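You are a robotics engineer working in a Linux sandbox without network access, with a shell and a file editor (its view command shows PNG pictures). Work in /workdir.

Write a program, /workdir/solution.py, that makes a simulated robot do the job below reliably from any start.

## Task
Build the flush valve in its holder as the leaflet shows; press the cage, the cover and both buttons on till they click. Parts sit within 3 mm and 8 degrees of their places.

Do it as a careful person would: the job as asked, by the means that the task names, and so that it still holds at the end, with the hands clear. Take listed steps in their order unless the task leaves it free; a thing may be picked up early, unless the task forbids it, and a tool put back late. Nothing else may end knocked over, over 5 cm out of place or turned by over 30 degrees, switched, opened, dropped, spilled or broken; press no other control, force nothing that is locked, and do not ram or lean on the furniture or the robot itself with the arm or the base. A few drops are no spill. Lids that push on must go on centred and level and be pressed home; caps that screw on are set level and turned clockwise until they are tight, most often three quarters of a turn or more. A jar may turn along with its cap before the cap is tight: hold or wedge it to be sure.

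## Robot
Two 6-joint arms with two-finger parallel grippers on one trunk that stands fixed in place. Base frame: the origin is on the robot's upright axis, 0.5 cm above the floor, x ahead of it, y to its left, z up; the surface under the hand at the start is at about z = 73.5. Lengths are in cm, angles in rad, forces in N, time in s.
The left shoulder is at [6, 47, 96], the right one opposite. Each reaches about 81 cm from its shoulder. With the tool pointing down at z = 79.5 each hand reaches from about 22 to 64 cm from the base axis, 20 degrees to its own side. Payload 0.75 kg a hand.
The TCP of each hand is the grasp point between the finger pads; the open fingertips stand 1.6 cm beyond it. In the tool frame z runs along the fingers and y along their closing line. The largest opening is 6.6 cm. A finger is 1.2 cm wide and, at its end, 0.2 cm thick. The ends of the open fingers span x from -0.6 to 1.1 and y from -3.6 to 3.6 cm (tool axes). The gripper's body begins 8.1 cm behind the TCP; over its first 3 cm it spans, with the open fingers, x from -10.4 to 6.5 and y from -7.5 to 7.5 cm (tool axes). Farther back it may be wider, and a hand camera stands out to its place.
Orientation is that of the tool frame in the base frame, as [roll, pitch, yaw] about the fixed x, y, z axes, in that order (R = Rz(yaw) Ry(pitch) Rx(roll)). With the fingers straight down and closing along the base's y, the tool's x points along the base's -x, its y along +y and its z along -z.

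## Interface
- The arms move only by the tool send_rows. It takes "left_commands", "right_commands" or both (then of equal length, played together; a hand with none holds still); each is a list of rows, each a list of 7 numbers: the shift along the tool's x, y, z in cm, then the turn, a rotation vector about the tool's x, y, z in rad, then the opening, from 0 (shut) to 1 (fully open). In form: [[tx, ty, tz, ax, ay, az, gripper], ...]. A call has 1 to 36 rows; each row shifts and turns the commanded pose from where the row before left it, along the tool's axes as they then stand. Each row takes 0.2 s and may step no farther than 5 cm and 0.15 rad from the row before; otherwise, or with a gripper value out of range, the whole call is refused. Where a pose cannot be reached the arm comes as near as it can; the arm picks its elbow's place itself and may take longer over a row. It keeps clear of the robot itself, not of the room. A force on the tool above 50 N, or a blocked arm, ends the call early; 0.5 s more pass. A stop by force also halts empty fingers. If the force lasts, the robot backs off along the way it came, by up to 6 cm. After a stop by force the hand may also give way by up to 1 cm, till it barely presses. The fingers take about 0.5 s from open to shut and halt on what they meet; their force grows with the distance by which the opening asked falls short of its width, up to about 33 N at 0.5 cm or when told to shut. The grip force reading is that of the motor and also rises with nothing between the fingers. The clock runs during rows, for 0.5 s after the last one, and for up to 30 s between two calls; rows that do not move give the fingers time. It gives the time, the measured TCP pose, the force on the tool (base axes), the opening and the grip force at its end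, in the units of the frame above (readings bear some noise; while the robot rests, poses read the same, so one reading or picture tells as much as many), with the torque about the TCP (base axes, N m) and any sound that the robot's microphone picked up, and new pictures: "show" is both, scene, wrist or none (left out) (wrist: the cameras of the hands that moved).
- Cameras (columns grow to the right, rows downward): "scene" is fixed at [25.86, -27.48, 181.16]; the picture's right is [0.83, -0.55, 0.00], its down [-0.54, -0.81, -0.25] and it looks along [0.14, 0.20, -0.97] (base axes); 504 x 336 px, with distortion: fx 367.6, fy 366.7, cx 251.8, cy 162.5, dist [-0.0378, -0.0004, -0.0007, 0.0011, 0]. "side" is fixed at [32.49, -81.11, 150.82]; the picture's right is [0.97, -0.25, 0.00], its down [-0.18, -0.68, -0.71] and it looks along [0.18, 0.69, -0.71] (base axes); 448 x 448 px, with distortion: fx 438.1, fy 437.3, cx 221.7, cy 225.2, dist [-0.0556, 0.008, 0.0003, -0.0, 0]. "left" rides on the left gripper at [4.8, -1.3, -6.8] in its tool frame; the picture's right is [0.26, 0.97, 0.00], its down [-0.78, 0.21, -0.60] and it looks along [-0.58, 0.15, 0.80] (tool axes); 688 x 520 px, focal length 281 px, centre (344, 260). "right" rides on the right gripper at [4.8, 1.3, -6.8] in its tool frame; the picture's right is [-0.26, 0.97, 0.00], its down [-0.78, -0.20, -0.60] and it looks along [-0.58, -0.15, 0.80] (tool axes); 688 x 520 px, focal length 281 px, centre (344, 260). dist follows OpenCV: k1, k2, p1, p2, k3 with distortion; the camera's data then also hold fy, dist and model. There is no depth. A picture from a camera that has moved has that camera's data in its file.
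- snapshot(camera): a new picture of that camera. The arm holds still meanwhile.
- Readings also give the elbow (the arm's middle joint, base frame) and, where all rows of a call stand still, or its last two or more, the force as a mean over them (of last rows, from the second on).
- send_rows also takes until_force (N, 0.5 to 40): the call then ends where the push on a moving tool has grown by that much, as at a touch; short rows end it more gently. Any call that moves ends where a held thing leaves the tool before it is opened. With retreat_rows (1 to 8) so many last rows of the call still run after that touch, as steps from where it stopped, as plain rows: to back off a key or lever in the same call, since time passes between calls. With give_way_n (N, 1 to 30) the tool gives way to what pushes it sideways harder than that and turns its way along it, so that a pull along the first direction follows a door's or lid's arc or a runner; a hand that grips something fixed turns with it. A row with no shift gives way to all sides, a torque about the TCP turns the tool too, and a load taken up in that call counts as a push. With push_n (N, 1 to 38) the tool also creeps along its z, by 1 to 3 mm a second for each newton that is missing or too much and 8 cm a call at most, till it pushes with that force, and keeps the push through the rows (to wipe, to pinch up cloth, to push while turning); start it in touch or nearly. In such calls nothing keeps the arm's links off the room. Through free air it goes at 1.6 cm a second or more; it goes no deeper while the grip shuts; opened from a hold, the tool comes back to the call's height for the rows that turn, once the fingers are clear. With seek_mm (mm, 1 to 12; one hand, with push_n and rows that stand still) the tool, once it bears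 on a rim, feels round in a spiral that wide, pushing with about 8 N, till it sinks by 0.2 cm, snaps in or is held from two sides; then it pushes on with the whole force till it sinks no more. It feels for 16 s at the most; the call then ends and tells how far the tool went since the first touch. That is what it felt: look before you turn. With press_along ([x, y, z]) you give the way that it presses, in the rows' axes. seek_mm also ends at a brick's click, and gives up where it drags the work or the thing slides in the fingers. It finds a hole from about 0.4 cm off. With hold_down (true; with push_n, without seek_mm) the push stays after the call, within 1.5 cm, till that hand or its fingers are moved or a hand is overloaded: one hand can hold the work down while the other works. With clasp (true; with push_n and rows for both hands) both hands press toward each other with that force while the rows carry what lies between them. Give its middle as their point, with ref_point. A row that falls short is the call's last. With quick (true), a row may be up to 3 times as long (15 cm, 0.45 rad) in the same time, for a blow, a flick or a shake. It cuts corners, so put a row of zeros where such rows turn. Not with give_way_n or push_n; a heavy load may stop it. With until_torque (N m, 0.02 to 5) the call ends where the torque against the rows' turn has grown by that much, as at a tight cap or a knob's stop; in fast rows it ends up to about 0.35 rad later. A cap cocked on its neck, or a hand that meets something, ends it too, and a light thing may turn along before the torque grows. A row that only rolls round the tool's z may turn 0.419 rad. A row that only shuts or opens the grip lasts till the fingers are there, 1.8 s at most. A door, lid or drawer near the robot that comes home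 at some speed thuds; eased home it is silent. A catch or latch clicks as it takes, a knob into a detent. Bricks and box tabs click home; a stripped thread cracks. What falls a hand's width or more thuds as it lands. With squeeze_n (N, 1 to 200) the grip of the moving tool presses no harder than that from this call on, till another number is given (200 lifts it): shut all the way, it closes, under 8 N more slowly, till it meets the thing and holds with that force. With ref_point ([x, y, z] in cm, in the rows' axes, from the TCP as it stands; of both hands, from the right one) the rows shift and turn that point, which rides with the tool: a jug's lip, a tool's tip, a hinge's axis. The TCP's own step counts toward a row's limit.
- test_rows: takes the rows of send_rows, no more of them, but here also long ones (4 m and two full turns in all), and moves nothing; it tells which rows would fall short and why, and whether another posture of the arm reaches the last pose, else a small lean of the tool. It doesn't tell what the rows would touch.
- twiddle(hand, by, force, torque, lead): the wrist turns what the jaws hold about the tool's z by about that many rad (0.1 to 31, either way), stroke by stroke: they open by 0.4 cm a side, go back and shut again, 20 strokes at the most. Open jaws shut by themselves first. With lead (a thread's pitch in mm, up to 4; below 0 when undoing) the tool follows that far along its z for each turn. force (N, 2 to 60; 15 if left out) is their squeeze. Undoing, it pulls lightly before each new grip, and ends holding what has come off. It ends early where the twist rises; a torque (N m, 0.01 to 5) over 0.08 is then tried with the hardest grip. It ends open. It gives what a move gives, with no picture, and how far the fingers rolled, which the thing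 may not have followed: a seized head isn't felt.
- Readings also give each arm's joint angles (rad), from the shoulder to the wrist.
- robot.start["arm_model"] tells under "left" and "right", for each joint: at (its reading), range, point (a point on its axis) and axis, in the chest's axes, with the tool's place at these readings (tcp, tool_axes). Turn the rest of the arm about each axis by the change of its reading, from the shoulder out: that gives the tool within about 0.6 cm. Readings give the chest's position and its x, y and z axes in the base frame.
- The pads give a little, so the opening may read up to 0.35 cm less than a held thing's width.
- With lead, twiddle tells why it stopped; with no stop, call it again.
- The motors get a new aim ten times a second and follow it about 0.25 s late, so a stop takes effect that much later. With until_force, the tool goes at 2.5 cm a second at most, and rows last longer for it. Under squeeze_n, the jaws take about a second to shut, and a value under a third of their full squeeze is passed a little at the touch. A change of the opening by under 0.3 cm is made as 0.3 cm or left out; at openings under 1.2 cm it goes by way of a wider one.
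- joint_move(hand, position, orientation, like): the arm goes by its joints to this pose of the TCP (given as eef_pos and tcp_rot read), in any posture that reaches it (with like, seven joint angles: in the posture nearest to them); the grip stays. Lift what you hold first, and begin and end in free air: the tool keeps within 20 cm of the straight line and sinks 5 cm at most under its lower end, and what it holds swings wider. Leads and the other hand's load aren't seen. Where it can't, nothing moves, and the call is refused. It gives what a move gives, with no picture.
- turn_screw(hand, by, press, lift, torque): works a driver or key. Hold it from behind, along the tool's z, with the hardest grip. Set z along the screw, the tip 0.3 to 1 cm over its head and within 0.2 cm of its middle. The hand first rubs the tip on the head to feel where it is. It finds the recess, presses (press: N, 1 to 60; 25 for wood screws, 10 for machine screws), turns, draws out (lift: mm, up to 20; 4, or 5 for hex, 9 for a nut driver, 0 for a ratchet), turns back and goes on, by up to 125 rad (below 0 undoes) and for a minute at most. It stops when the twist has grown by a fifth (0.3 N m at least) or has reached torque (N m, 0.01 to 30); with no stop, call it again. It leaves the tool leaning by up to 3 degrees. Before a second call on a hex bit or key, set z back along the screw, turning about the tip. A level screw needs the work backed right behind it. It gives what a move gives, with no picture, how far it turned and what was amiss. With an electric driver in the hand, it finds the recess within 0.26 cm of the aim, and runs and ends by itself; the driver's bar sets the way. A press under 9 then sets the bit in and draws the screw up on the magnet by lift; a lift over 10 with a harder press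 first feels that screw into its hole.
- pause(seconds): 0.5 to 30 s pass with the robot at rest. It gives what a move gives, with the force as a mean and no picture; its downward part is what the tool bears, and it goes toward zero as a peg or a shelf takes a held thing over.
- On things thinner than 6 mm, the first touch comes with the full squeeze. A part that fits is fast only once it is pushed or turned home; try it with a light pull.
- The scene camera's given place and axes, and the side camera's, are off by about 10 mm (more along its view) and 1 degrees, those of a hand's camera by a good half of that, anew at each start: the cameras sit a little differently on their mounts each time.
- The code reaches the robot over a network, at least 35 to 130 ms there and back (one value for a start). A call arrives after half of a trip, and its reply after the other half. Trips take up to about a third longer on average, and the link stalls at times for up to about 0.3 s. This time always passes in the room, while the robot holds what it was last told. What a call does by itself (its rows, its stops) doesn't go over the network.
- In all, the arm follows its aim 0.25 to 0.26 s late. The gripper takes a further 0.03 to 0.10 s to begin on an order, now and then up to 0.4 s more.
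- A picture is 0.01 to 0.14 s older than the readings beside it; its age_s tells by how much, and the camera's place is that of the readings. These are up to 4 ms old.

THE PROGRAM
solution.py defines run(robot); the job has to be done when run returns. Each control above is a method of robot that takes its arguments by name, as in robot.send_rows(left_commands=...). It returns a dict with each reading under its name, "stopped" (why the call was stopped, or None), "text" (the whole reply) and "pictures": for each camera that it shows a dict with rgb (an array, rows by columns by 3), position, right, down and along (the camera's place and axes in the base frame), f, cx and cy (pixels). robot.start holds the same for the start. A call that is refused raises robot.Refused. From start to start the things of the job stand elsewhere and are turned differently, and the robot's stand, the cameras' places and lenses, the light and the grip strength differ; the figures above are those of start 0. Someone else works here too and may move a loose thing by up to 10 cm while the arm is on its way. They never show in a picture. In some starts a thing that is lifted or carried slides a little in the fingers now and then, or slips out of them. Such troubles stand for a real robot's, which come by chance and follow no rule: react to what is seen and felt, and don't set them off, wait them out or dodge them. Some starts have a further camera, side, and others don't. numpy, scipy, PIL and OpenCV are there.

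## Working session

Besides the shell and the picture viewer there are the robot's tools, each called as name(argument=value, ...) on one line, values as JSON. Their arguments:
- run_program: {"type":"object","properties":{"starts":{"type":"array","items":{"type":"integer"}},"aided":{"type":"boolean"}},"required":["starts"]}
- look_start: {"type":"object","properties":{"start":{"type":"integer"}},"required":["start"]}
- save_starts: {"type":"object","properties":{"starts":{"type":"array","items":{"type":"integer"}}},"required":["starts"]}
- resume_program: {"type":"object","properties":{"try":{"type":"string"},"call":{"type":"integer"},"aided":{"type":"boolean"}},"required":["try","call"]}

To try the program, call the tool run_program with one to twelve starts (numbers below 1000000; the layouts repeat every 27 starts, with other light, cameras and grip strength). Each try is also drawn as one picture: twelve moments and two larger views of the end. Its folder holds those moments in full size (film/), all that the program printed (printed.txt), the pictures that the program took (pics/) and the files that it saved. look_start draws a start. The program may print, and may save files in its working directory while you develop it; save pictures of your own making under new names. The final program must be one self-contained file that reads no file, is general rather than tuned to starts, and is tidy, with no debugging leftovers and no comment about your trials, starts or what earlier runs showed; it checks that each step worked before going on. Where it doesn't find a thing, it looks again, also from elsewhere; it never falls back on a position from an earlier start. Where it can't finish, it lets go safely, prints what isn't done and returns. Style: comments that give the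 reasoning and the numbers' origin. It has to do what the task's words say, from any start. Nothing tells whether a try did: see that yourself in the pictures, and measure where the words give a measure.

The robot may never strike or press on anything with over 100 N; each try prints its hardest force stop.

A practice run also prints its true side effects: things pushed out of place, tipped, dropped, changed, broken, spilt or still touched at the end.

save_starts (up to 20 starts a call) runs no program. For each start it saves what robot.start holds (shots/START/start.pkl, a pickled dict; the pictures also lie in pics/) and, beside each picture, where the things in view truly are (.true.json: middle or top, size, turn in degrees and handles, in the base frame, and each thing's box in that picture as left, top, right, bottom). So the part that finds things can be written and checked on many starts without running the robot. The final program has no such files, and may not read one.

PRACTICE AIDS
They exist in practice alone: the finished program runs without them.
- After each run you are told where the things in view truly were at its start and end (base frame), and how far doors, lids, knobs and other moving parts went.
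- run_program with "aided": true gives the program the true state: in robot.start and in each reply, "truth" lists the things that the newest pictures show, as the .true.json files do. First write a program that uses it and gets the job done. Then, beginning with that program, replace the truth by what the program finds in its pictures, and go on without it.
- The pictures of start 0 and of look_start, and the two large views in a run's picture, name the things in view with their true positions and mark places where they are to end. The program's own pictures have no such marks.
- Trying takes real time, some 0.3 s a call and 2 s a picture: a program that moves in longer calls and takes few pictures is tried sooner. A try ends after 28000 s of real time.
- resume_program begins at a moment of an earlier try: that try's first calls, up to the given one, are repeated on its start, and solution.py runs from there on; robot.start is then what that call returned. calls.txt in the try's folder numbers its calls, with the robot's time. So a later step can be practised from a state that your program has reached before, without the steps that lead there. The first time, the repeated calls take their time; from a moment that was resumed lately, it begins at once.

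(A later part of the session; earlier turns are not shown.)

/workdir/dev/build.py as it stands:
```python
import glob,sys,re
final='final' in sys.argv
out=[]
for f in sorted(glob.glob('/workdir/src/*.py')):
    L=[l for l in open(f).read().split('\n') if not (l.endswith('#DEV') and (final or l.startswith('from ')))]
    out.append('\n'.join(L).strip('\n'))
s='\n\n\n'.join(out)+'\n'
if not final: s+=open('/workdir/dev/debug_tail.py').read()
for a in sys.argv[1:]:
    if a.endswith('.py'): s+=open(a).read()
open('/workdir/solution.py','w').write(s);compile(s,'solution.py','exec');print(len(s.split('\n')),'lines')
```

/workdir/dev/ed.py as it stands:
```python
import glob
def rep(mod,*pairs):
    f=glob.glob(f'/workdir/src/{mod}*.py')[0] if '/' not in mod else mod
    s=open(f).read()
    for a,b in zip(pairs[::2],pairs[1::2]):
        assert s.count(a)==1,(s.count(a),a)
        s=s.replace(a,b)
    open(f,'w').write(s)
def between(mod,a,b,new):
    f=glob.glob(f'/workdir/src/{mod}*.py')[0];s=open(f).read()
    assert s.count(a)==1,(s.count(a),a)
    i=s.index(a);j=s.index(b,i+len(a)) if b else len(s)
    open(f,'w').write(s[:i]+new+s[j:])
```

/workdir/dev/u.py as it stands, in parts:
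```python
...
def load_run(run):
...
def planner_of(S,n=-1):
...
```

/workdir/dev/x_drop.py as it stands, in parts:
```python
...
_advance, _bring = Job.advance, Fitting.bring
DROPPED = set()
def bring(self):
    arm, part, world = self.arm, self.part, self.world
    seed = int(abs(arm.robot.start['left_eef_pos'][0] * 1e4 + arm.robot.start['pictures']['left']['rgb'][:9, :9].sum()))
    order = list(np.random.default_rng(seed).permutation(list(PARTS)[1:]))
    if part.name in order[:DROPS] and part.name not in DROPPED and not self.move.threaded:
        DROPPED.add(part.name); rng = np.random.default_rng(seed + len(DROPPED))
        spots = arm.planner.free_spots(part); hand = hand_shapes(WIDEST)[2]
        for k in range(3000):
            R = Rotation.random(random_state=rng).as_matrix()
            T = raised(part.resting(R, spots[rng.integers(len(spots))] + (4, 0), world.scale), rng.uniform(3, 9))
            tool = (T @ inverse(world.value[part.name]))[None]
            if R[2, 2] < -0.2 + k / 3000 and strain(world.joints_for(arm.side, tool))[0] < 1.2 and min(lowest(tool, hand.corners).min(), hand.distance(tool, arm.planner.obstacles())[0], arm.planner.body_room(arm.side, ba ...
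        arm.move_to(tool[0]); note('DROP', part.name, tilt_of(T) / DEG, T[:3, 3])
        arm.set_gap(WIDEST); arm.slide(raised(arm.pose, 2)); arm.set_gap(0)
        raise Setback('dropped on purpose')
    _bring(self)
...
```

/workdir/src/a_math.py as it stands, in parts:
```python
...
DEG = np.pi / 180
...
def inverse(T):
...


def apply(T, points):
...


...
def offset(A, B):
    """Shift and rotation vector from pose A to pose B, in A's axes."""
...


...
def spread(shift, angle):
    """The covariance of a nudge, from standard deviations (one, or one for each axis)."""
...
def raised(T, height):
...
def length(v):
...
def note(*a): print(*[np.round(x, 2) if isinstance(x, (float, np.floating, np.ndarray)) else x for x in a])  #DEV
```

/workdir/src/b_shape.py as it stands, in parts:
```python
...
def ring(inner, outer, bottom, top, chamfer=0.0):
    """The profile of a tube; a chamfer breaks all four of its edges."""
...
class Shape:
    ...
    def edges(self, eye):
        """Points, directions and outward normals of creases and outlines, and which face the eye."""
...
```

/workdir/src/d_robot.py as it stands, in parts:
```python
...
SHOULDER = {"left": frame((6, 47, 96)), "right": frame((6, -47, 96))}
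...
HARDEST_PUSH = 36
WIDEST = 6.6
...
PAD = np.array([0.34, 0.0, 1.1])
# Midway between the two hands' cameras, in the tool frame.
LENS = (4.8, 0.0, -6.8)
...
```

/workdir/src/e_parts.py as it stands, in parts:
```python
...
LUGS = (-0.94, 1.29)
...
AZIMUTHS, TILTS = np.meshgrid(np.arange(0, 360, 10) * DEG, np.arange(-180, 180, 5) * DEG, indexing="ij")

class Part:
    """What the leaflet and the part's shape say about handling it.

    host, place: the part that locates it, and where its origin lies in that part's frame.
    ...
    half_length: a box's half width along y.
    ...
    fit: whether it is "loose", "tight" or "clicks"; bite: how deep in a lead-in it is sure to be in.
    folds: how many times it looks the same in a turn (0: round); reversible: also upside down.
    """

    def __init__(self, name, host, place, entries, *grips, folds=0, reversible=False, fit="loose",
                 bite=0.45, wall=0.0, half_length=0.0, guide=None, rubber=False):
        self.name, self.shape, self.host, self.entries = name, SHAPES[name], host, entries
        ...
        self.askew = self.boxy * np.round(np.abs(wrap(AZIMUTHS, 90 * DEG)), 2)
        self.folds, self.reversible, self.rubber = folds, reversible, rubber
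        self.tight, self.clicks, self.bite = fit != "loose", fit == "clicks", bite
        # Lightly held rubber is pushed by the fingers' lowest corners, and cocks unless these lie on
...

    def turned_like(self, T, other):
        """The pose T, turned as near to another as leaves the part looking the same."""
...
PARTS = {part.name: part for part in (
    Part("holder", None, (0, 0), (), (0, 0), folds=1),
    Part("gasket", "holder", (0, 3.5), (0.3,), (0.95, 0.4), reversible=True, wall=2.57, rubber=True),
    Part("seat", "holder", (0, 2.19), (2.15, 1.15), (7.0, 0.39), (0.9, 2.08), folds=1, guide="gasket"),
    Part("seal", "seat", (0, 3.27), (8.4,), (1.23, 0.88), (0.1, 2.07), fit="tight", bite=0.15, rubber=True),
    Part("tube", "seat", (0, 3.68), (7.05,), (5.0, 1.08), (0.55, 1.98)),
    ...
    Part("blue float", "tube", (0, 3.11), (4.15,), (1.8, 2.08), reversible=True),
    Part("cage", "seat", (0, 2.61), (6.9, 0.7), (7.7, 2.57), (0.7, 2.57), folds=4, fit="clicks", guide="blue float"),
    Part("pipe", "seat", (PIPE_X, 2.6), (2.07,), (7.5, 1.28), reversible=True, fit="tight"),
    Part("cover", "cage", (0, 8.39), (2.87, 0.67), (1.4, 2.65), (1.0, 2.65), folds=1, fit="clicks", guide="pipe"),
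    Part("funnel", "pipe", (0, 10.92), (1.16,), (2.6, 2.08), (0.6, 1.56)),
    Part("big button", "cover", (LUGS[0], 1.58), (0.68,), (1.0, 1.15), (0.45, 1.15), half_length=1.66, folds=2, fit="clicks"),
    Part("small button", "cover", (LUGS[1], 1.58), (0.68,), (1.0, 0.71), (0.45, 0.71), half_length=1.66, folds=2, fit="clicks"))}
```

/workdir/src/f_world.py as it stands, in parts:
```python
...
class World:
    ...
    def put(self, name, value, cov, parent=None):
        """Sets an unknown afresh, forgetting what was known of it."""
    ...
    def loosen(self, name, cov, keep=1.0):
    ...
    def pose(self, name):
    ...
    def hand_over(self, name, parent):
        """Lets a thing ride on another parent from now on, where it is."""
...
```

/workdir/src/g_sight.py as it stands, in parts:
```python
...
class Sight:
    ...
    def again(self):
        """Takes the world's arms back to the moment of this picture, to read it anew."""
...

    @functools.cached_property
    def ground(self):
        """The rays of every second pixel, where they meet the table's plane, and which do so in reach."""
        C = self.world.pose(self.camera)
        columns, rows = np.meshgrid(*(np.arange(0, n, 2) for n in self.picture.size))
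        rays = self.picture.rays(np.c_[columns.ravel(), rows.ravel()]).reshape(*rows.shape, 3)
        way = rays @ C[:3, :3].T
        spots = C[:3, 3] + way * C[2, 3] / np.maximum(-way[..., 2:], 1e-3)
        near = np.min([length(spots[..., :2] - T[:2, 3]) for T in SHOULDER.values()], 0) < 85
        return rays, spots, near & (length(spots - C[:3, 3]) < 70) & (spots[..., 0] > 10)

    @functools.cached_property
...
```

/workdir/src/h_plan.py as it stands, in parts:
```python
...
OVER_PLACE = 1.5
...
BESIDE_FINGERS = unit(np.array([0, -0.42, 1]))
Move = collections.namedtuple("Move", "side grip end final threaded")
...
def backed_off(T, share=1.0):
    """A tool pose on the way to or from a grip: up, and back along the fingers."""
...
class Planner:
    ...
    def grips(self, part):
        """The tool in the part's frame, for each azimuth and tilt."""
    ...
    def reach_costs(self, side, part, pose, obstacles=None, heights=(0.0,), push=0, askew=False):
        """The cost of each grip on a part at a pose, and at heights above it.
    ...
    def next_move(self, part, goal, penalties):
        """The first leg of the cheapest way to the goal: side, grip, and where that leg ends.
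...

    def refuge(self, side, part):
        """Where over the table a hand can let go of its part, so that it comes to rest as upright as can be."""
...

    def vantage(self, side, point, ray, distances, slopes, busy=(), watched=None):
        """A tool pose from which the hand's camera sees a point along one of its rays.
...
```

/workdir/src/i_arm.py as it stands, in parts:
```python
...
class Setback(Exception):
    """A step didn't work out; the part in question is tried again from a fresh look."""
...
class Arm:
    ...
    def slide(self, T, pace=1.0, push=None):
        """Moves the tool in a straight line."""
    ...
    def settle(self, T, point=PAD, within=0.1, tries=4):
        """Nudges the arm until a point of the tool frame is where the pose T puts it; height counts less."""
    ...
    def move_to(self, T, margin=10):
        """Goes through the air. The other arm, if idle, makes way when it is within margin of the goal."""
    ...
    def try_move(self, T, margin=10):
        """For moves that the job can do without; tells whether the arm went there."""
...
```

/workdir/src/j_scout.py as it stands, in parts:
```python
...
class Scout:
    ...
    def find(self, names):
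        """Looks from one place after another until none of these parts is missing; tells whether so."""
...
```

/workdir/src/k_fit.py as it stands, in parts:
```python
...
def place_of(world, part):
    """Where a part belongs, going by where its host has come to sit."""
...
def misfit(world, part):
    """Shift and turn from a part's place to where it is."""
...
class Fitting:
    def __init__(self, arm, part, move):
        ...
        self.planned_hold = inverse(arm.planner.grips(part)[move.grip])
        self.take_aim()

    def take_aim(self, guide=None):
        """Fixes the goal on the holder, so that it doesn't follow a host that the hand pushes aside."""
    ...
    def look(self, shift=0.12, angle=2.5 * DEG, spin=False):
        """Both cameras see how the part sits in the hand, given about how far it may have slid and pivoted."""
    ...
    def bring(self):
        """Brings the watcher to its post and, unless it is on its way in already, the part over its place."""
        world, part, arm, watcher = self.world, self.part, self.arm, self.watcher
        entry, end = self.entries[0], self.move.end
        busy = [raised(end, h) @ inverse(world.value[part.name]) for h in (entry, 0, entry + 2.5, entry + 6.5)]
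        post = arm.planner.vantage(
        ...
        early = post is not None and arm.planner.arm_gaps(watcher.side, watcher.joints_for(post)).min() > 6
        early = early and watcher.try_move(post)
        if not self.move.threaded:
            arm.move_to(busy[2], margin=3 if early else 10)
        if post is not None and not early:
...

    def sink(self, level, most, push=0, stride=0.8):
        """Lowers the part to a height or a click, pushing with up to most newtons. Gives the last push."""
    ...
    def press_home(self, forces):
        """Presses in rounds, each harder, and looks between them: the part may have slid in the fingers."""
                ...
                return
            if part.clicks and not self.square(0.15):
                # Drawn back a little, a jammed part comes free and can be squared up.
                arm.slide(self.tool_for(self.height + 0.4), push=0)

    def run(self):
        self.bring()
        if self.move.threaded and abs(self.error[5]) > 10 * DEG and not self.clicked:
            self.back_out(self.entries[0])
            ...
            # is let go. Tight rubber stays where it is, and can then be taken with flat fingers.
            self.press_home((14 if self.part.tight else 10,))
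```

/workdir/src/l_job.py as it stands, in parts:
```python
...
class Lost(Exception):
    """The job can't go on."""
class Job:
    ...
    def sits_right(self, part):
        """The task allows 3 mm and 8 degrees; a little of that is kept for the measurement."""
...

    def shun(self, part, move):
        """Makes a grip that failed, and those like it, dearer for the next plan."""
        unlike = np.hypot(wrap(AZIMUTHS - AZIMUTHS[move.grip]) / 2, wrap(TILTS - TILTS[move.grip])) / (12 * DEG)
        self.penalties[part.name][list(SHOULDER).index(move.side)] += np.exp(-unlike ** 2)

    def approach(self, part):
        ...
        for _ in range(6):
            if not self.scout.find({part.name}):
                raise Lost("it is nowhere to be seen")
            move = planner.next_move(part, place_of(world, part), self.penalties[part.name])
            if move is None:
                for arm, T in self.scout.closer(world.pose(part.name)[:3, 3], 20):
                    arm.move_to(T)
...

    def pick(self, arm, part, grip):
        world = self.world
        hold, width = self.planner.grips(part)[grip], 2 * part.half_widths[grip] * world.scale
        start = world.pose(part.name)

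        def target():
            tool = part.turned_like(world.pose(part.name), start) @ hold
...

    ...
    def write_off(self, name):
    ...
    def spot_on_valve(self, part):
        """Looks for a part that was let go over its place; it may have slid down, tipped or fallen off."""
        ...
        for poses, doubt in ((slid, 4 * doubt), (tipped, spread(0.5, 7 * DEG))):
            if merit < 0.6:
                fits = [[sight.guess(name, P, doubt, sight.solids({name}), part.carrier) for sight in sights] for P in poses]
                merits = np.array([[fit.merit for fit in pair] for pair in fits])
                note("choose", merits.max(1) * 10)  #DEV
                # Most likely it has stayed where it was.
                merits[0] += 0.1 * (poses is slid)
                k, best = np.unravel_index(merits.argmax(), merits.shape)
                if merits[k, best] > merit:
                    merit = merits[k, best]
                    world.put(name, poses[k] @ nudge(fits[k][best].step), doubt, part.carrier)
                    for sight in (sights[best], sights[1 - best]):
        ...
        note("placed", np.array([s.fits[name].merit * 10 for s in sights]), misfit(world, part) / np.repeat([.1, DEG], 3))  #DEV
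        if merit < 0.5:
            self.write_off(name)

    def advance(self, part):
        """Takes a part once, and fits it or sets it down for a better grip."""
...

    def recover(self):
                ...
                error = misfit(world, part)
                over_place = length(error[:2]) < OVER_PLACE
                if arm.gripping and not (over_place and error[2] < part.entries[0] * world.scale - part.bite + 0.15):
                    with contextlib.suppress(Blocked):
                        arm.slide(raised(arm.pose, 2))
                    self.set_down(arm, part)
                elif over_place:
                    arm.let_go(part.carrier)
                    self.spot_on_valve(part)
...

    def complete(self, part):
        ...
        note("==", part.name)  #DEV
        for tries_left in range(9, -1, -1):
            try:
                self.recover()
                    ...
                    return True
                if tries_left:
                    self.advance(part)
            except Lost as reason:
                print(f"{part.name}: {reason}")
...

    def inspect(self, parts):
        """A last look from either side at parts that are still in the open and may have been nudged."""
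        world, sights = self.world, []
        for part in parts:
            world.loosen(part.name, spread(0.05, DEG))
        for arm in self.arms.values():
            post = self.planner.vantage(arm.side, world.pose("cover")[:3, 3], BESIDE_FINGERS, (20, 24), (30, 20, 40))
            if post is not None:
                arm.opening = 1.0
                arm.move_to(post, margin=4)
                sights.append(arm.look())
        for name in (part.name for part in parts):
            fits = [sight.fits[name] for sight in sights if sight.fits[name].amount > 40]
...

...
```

View /tmp/a.png

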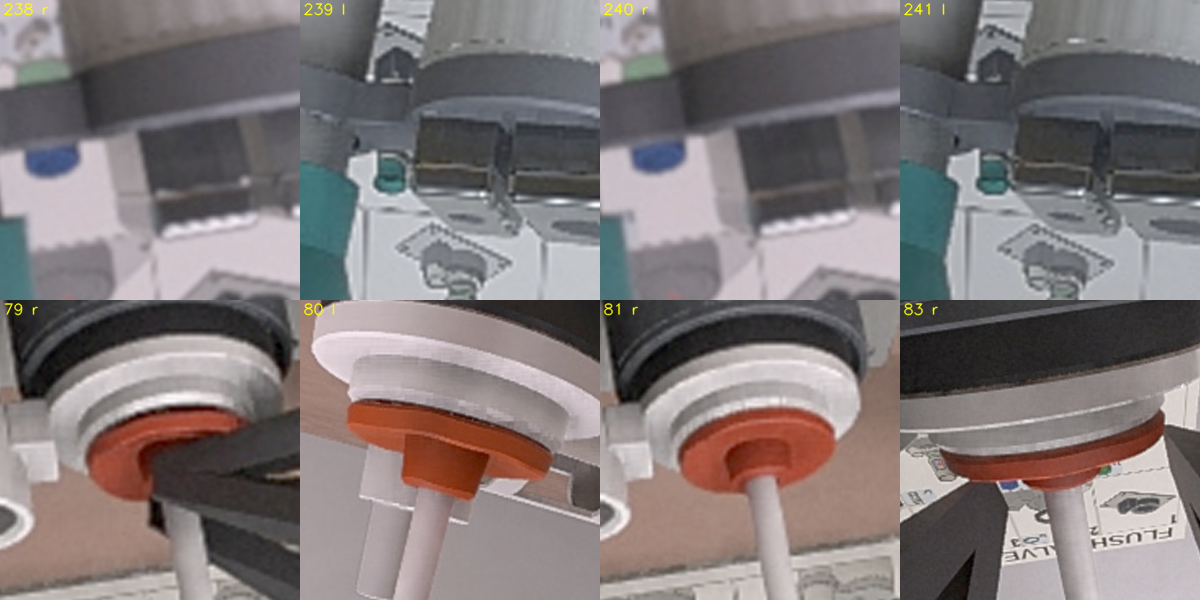

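```bash
cd /workdir && cat > /tmp/e.py <<'E'
from ed import *
rep('d_robot','''# Midway between''','''# On the camera's side of the fingers: the corner of their tips, and the middle of their straight edges.
TIP, EDGE = np.array([0.836, 0.0, 1.6]), np.array([1.187, 0.0, -0.2])
# Midway between''')
rep('e_parts',
'''

class Part:''','''# Fingers that are to press on a part's top are first lined up this high over it.
HOVER = 0.35


class Part:''',
'''    folds: how many''','''    top: the height at which it can be pressed from above, and half the fingers' gap for that.
    folds: how many''',
'''guide=None, rubber=False):''','''guide=None, rubber=False, top=None):''',
'''        self.folds, self.reversible, self.rubber = folds, reversible, rubber
''','''        self.folds, self.reversible, self.rubber, self.top = folds, reversible, rubber, top
''',
'''    @functools.cached_property
    def rests(self):''','''    @functools.cached_property
    def from_above(self):
        """A twin whose grips are ways to press it: with the tips on a solid top, with level edges across a ring."""
        height, half_gap = self.top
        twin = Part(self.name, self.host, self.place[::2], self.entries, (height + HOVER, half_gap))
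        point, tilts = (EDGE, [80]) if half_gap else (TIP, range(5, 50))
        twin.aside, twin.cocking = PAD - point, np.where(np.isin(np.round(TILTS / DEG), tilts), 0, np.inf)
        return twin

    @functools.cached_property
    def rests(self):''',
'''folds=4, fit="clicks", guide="blue float"),''','''folds=4, fit="clicks",
         guide="blue float", top=(9.06, 1.98)),''',
'''reversible=True, fit="tight"),''','''reversible=True, fit="tight", top=(12.08, 0.83)),''',
'''folds=1, fit="clicks", guide="pipe"),''','''folds=1, fit="clicks",
         guide="pipe", top=(1.59, 0)),''',
'''(0.45, 1.15), half_length=1.66, folds=2, fit="clicks"),''','''(0.45, 1.15), folds=2, fit="clicks",
         half_length=1.66, top=(1.4, 0)),''',
'''(0.45, 0.71), half_length=1.66, folds=2, fit="clicks"))}''','''(0.45, 0.71), folds=2, fit="clicks",
         half_length=1.66, top=(1.4, 0)))}''')
rep('h_plan','''    def refuge(self''','''    def next_press(self, part, penalties):
        """The hand, and its pose, for pressing on the top of a part where it stands."""
        T, obstacles = self.world.pose(part.name), self.obstacles((part.name,))
        costs = penalties + [self.reach_costs(side, part.from_above, T, obstacles, push=HARDEST_PUSH) for side in SHOULDER]
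        side, *grip = np.unravel_index(costs.argmin(), costs.shape)
        note("plan press", part.name, side, TILTS[tuple(grip)] / DEG, costs.min((1, 2)))  #DEV
        return Move(list(SHOULDER)[side], tuple(grip), T, True, True) if np.isfinite(costs.min()) else None

    def refuge(self''')
rep('k_fit',
'''    def bring(self):''','''    def bring(self, hold):''',
'''        world, part, arm, watcher = self.world, self.part, self.arm, self.watcher
''','''        part, arm, watcher = self.part, self.arm, self.watcher
''',
'''inverse(world.value[part.name]) for h in''','''inverse(hold) for h in''',
'''            watcher.try_move(post)
        self.look(spin=True)
''','''            watcher.try_move(post)
''',
'''            self.take_aim()
            # Under a hard push''','''            self.take_aim()
            hold = self.world.value[part.name]
            # Under a hard push''',
'''                return
            if part.clicks and not''','''                return
            # Once the fingers slide on it, a harder push would only make them skid down its side.
            if part.top and offset(hold, self.world.value[part.name])[2] > 0.2:
                return
            if part.clicks and not''',
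'''        self.bring()
''','''        self.bring(self.world.value[self.part.name])
        self.look(spin=True)
''',
'''            self.press_home((14 if self.part.tight else 10,))
''','''            self.press_home((14 if self.part.tight else 10,))

    def run_from_above(self):
        """Presses the part home with the fingers on its top; this takes no friction, as a push by the grip does."""
        world, part, arm = self.world, self.part, self.arm

        def over_top():
            return part.turned_like(world.pose(part.name), self.move.end) @ arm.planner.grips(part.from_above)[self.move.grip]

        arm.opening = 2 * part.top[1] * world.scale / WIDEST
        arm.move_to(backed_off(over_top()))
        self.bring(inverse(over_top()) @ self.move.end)
        for tool in (raised(over_top(), 1), over_top()):
            arm.look()
            self.watcher.look()
            arm.slide(tool, 0.6)
        arm.settle(over_top())
        arm.slide(raised(over_top(), -HOVER), 0.3, push=1)
        world.hand_over(part.name, arm.side)
        try:
            self.sink(-0.35 if part.clicks else -0.1, HARDEST_PUSH, push=3, stride=0.25)
            arm.slide(arm.pose, push=0)
        finally:
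            world.hand_over(part.name, part.carrier)
        arm.slide(raised(arm.pose, 1), 0.6)
        arm.slide(backed_off(arm.pose, 0.7), 1.2)
''')
rep('l_job',
'''    def shun(self, part, move):
''','''    def wants_push(self, part):
        """Whether a hard, tight part stands square in its last lead-in."""
        if not part.top or self.world.parent[part.name] != part.carrier:
            return False
        error = misfit(self.world, part)
        return length(error[:2]) < 0.2 and error[2] < part.entries[-1] * self.world.scale - 0.25 and length(error[3:]) < 6 * DEG

    def shun(self, part, move):
''',
'''self.penalties[part.name][list''','''self.penalties[part][list''',
'''            if not self.scout.find({part.name}):
                raise Lost("it is nowhere to be seen")
            move = planner.next_move(part, place_of(world, part), self.penalties[part.name])
''','''            if not self.scout.find({part.name}):
                self.seek_on_valve(part)
                raise Lost("it is nowhere to be seen") if part.name in world.missing else Setback("it is on the valve")
            move = planner.next_move(part, place_of(world, part), self.penalties[part])
''',
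'''    def advance(self, part):''','''    def watch(self, point):
        """Turns both hands' cameras on a point of the valve; gives the arms that got there."""
        arms = []
        for arm in self.arms.values():
            post = self.planner.vantage(arm.side, point, BESIDE_FINGERS, (20, 24), (30, 20, 40))
            arm.opening = 1.0
            if post is not None and arm.try_move(post, margin=4):
                arms.append(arm)
        return arms

    def seek_on_valve(self, part):
        place = place_of(self.world, part)
        self.watch(apply(place, part.shape.middle))
        self.world.put(part.name, inverse(self.world.pose(part.carrier)) @ place, np.zeros((6, 6)), part.carrier)
        self.world.missing.discard(part.name)
        self.spot_on_valve(part)

    def press(self, part):
        move = self.planner.next_press(part, self.penalties[part.from_above])
        if move is None:
            raise Setback("no hand reaches its top")
        # Should another press be needed, it comes from another side.
        self.shun(part.from_above, move)
        Fitting(self.arms[move.side], part, move).run_from_above()
        self.spot_on_valve(part)

    def advance(self, part):''',
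'''                over_place = length(error[:2]) < OVER_PLACE
                if arm.gripping and not (over_place and error[2] < part.entries[0] * world.scale - part.bite + 0.15):
''','''                astray = length(error[:2])
                if arm.gripping and (astray > OVER_PLACE or error[2] > part.entries[0] * world.scale - part.bite + 0.15):
''',
'''                elif over_place:
''','''                elif astray < 3 * OVER_PLACE:    # A hand that slips off a part skids on by some centimetres.
''',
'''        for tries_left in range(9, -1, -1):
''','''        pressing = False
        for tries_left in range(11, -1, -1):
''',
'''                if tries_left:
                    self.advance(part)
''','''                # If pressing it from above doesn't help, it is taken and squared up again.
                pressing = not pressing and self.wants_push(part)
                if tries_left:
                    (self.press if pressing else self.advance)(part)
''')
E
dev/py /tmp/e.py; sed -n '/def spot_on_valve/,/def watch/p;/def inspect/,/def build/p' src/l_job.py | head -5; cat dev/x_drop.py dev/x_until.py
```

```text
    def spot_on_valve(self, part):
        """Looks for a part that was let go over its place; it may have slid down, tipped or fallen off."""
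        world, name = self.world, part.name
        last, entry = world.value[name], part.entries[0] * world.scale
        T = inverse(world.pose(part.carrier)) @ part.turned_like(place_of(world, part), world.pose(name))


# drops some parts on purpose, in a random attitude, over a free spot
_advance, _bring = Job.advance, Fitting.bring
DROPPED = set()
def bring(self):
    arm, part, world = self.arm, self.part, self.world
    seed = int(abs(arm.robot.start['left_eef_pos'][0] * 1e4 + arm.robot.start['pictures']['left']['rgb'][:9, :9].sum()))
    order = list(np.random.default_rng(seed).permutation(list(PARTS)[1:]))
    if part.name in order[:DROPS] and part.name not in DROPPED and not self.move.threaded:
        DROPPED.add(part.name); rng = np.random.default_rng(seed + len(DROPPED))
        spots = arm.planner.free_spots(part); hand = hand_shapes(WIDEST)[2]
        for k in range(3000):
            R = Rotation.random(random_state=rng).as_matrix()
            T = raised(part.resting(R, spots[rng.integers(len(spots))] + (4, 0), world.scale), rng.uniform(3, 9))
            tool = (T @ inverse(world.value[part.name]))[None]
            if R[2, 2] < -0.2 + k / 3000 and strain(world.joints_for(arm.side, tool))[0] < 1.2 and min(lowest(tool, hand.corners).min(), hand.distance(tool, arm.planner.obstacles())[0], arm.planner.body_room(arm.side, backed_off(tool), hand)[0]) > 2.5: break
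        arm.move_to(tool[0]); note('DROP', part.name, tilt_of(T) / DEG, T[:3, 3])
        arm.set_gap(WIDEST); arm.slide(raised(arm.pose, 2)); arm.set_gap(0)
        raise Setback('dropped on purpose')
    _bring(self)
Fitting.bring = bring
DROPS = 4
UNTIL = 3
_build = Job.build
def build(self, steps):
    self.scout.survey(self.robot.start)
    self.scout.find(set(PARTS))
    all(self.complete(part) for part in steps[:UNTIL])
    self.fitted |= {p.name for p in steps[UNTIL:]}
Job.build = build
```

```bash
cd /workdir && cat > /tmp/e.py <<'E'
from ed import *
rep('k_fit','''        for tool in (raised(over_top(), 1), over_top()):
            arm.look()
            self.watcher.look()
            arm.slide(tool, 0.6)
''','''        for height in (1, 0):
            arm.look()
            self.watcher.look()
            arm.slide(raised(over_top(), height), 0.6)
''')
rep('l_job',
'''            if merit < 0.6:
''','''            if merit < 0.6 or poses is slid and not self.sits_right(part):
''',
'''                # Most likely it has stayed where it was.
                merits[0] += 0.1 * (poses is slid)
                k, best = np.unravel_index(merits.argmax(), merits.shape)
                if merits[k, best] > merit:
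                    merit = merits[k, best]
''','''                # The clearer view counts double. Most likely the part has stayed where it was.
                scores = merits.sum(1) + merits.max(1)
                scores[0] += 0.25 * (poses is slid)
                k, best = scores.argmax(), merits[scores.argmax()].argmax()
                if poses is slid or merits[k, best] > merit:
                    merit = merits[k, best]
''',
'''        if merit < 0.5:
            self.write_off(name)

    def watch''','''        if merit < (0.4 if name in world.clicked else 0.5):
            self.write_off(name)

    def watch''',
'''        world, sights = self.world, []
        for part in parts:
            world.loosen(part.name, spread(0.05, DEG))
        for arm in self.arms.values():
            post = self.planner.vantage(arm.side, world.pose("cover")[:3, 3], BESIDE_FINGERS, (20, 24), (30, 20, 40))
            if post is not None:
                arm.opening = 1.0
                arm.move_to(post, margin=4)
                sights.append(arm.look())
''','''        world = self.world
        for part in parts:
            world.loosen(part.name, spread(0.05, DEG))
        sights = [arm.look() for arm in self.watch(world.pose("cover")[:3, 3])]
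''')
E
dev/py /tmp/e.py; sed -n '/def spot_on_valve/,/def watch/p' src/l_job.py; grep -h "choose" -A1 runs/02[1-3]*/log.txt | grep -v '^--' | cut -c1-170 | head -40
```

```text
    def spot_on_valve(self, part):
        """Looks for a part that was let go over its place; it may have slid down, tipped or fallen off."""
        world, name = self.world, part.name
        last, entry = world.value[name], part.entries[0] * world.scale
        T = inverse(world.pose(part.carrier)) @ part.turned_like(place_of(world, part), world.pose(name))
        doubt = spread((0.08, 0.08, 0.2), (2 * DEG, 2 * DEG, 3 * DEG))
        world.put(name, last, doubt, part.carrier)
        jostle(world)
        sights = [arm.look() for arm in self.arms.values()]
        slid = [last, *(T @ frame(np.outer(np.arange(0, entry + 0.4, 0.4), UP)))]
        tipped = [T @ frame(entry * UP, turn(rot_z(azimuth * DEG)[0] * tilt * DEG))
                  for tilt in (12, 24, 36) for azimuth in range(0, 360, 30)]
        merit = max(sight.fits[name].merit for sight in sights)
        for poses, doubt in ((slid, 4 * doubt), (tipped, spread(0.5, 7 * DEG))):
            if merit < 0.6 or poses is slid and not self.sits_right(part):
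                fits = [[sight.guess(name, P, doubt, sight.solids({name}), part.carrier) for sight in sights] for P in poses]
                merits = np.array([[fit.merit for fit in pair] for pair in fits])
                note("choose", merits.max(1) * 10)  #DEV
                # The clearer view counts double. Most likely the part has stayed where it was.
                scores = merits.sum(1) + merits.max(1)
                scores[0] += 0.25 * (poses is slid)
                k, best = scores.argmax(), merits[scores.argmax()].argmax()
                if poses is slid or merits[k, best] > merit:
                    merit = merits[k, best]
                    world.put(name, poses[k] @ nudge(fits[k][best].step), doubt, part.carrier)
                    for sight in (sights[best], sights[1 - best]):
                        sight.follow(name)
        check_spin(world, part, sights)
        note("placed", np.array([s.fits[name].merit * 10 for s in sights]), misfit(world, part) / np.repeat([.1, DEG], 3))  #DEV
        if merit < (0.4 if name in world.clicked else 0.5):
            self.write_off(name)

    def watch(self, point):
128 choose [6.3 5.7 6.1 6.2 5.2 5. 4.6 3.7]
128 placed [5.1 6.5] [0.5 0.6 3.7 2.7 -5. -4.4]
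409 choose [5.6 5.4 5.1 5. 5. 4.9 4.6 3.3]
409 placed [5.4 5.6] [0.4 0.1 3.5 0.1 -6.2 -1.1]
478 choose [5.8 4.8 5.2 5.1 5. 4.7 4.5 2.9]
478 placed [5.4 5.9] [1.2 0.1 3.2 -0.1 -6.6 -4.2]
141 choose [6.7 4.9 5.2 4. 3.5 2.5 2.8 3.9 3.8 4. 3.6 3.7 3.5 3.6 3.3 8. 8.3 8.4 8.5 8.5 8.2 8.3 4.1]
141 placed [8.7 8.1] [0.2 -1.4 69.7 -9.2 0.2 0. ]
781 choose [5.9 7.7 7. 6.9]
781 placed [7.1 7.8] [0.4 -0.7 -1.3 -1.7 -3.4 -0.9]
154 choose [7. 4.6 4.6 3.8 3.7 3.1 2.9 2.6 2.5 1.9 2.1 2.1 2. 1.8 1.6 3. 5.6 6.1 6.6 6.6 5.9 6.5 6.5]
154 placed [7.9 7.2] [0.3 0.5 75.8 17.7 -1.4 0.2]
```

```bash
cd /workdir && cat > /tmp/e.py <<'E'
from ed import *
rep('l_job','''Most likely the part has stayed where it was.
                scores = merits.sum(1) + merits.max(1)
                scores[0] += 0.25 * (poses is slid)
''','''Without a click, the part has most likely stayed where it was.
                scores = merits.sum(1) + merits.max(1)
                scores[0] += 0.25 * (poses is slid and name not in world.clicked)
''')
rep('/workdir/dev/x_drop.py','def bring(self):','def bring(self, hold):','    _bring(self)','    _bring(self, hold)')
E
dev/py /tmp/e.py; cat > dev/x_press.py <<'E'


# leaves the hard pushes to the press from above
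_press_home = Fitting.press_home
def press_home(self, forces):
    _press_home(self, (3,) if self.part.top and not self.move.threaded else forces)
Fitting.press_home = press_home
E
cat > /tmp/t.py <<'E'
from u import *
import h_plan
from k_fit import place_of,misfit
h_plan.note=lambda *a:None
for run in sorted(glob.glob('/workdir/runs/023*')):
  d,S,C=load_run(run.split('/')[-1]);o=[]
  for name in ('cage','pipe','cover','big button','small button'):
    ns=[s['n'] for s in S if s['after']['parent'].get(name)=='seat']
    if not ns: continue
    pl=planner_of(S,ns[0]);part=PARTS[name];w=pl.world
    T=w.pose(name);ob=pl.obstacles((name,))
    c=np.array([pl.reach_costs(side,part.from_above,T,ob,push=36) for side in SHOULDER])
    m=pl.next_press(part,np.zeros(c.shape))
    o.append(f"{name[:5]} {c.min((1,2)).round(1)} n={np.isfinite(c).sum()} t={round(TILTS[m.grip]/DEG) if m else None}")
  print(run[-3:],*o)
E
dev/py /tmp/t.py
```

```text
116 cage [1.  1.1] n=22 t=80 pipe [0. 0.] n=17 t=80 cover [0.8 1. ] n=9 t=40 big b [1.2 1.2] n=81 t=45 small [1.3 inf] n=35 t=35
118 cage [0.9 0.9] n=21 t=80 pipe [0. 0.] n=19 t=80 cover [0.6 0.6] n=28 t=45 big b [1.  1.1] n=109 t=35 small [ 1. inf] n=42 t=40
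119 cage [0.9 1.5] n=19 t=80 pipe [0.  0.1] n=17 t=80 cover [0.6 2.1] n=17 t=15 big b [1.  3.9] n=161 t=15 small [1.1 inf] n=67 t=40
120 cage [0.9 1.2] n=17 t=80 pipe [0. 0.] n=17 t=80 cover [0.8 inf] n=7 t=40 big b [1.1 3.3] n=80 t=35 small [1.1 inf] n=38 t=45
121 cage [1.  1.1] n=20 t=80 pipe [0. 0.] n=19 t=80 cover [0.8 0.9] n=17 t=45 big b [1.1 1.4] n=129 t=35 small [ 1.  12.6] n=68 t=45
135 cage [0.8 0.7] n=19 t=80 pipe [1.5 0. ] n=17 t=80 cover [inf 0.6] n=10 t=30 big b [1.  0.9] n=104 t=20 small [1.6 1.4] n=47 t=15
136 cage [0.8 0.8] n=22 t=80 pipe [0. 0.] n=19 t=80 cover [0.7 0.7] n=17 t=30 big b [1.1 1.1] n=123 t=30 small [1.  3.3] n=41 t=45
137 cage [1.  0.8] n=20 t=80 pipe [0.2 0. ] n=19 t=80 cover [0.8 0.8] n=10 t=35 big b [1.  1.1] n=116 t=35 small [1.  1.9] n=38 t=45
138 cage [0.8 1.1] n=16 t=80 pipe [0. 0.] n=17 t=80 cover [0.9 2. ] n=4 t=40 big b [1.  8.3] n=65 t=40 small [1.1 inf] n=43 t=45
139
140 cage [0.7 0.8] n=22 t=80 pipe [0. 0.] n=18 t=80 cover [0.5 1.9] n=21 t=15 big b [1.  2.3] n=166 t=10 small [ 1. inf] n=75 t=45
141 cage [0.9 0.9] n=21 t=80 pipe [0.1 0. ] n=18 t=80 cover [inf 0.7] n=6 t=35 big b [1.3 1.3] n=89 t=40 small [1.1 1.7] n=50 t=45
```

```bash
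cd /workdir && cat > /tmp/e.py <<'E'
from ed import *
rep('e_parts','top: the height at which it can be pressed from above','top: the x and z at which it can be pressed from above',
'''        height, half_gap = self.top
        twin = Part(self.name, self.host, self.place[::2], self.entries, (height + HOVER, half_gap))
''','''        x, z, half_gap = self.top
        twin = Part(self.name, self.host, self.place[::2], self.entries, (z + HOVER, half_gap))
        twin.grip_points[..., 0] = x
''','top=(9.06, 1.98)','top=(0, 9.06, 1.98)','top=(12.08, 0.83)','top=(0, 12.08, 0.83)','top=(1.59, 0)','top=(np.mean(LUGS), 1.59, 0)',
'top=(1.4, 0)),','top=(0, 1.4, 0)),','top=(1.4, 0)))','top=(0, 1.4, 0)))')
E
dev/py /tmp/e.py; dev/py /tmp/t.py | sed 's/.*cover/cover/;s/big.*//'; python3 dev/build.py dev/x_press.py && python3 -c "import solution"
```

```text
cover [0.7 1.1] n=13 t=40 
cover [0.5 0.7] n=50 t=40 
cover [0.6 inf] n=27 t=15 
cover [0.7 2.1] n=9 t=40 
cover [0.7 1. ] n=22 t=40 
cover [1.  0.6] n=39 t=20 
cover [0.6 0.7] n=30 t=45 
cover [0.7 0.6] n=29 t=25 
cover [0.6 2.2] n=16 t=40 
139
cover [0.5 1.8] n=33 t=15 
cover [0.7 0.6] n=19 t=25 
2423 lines
```

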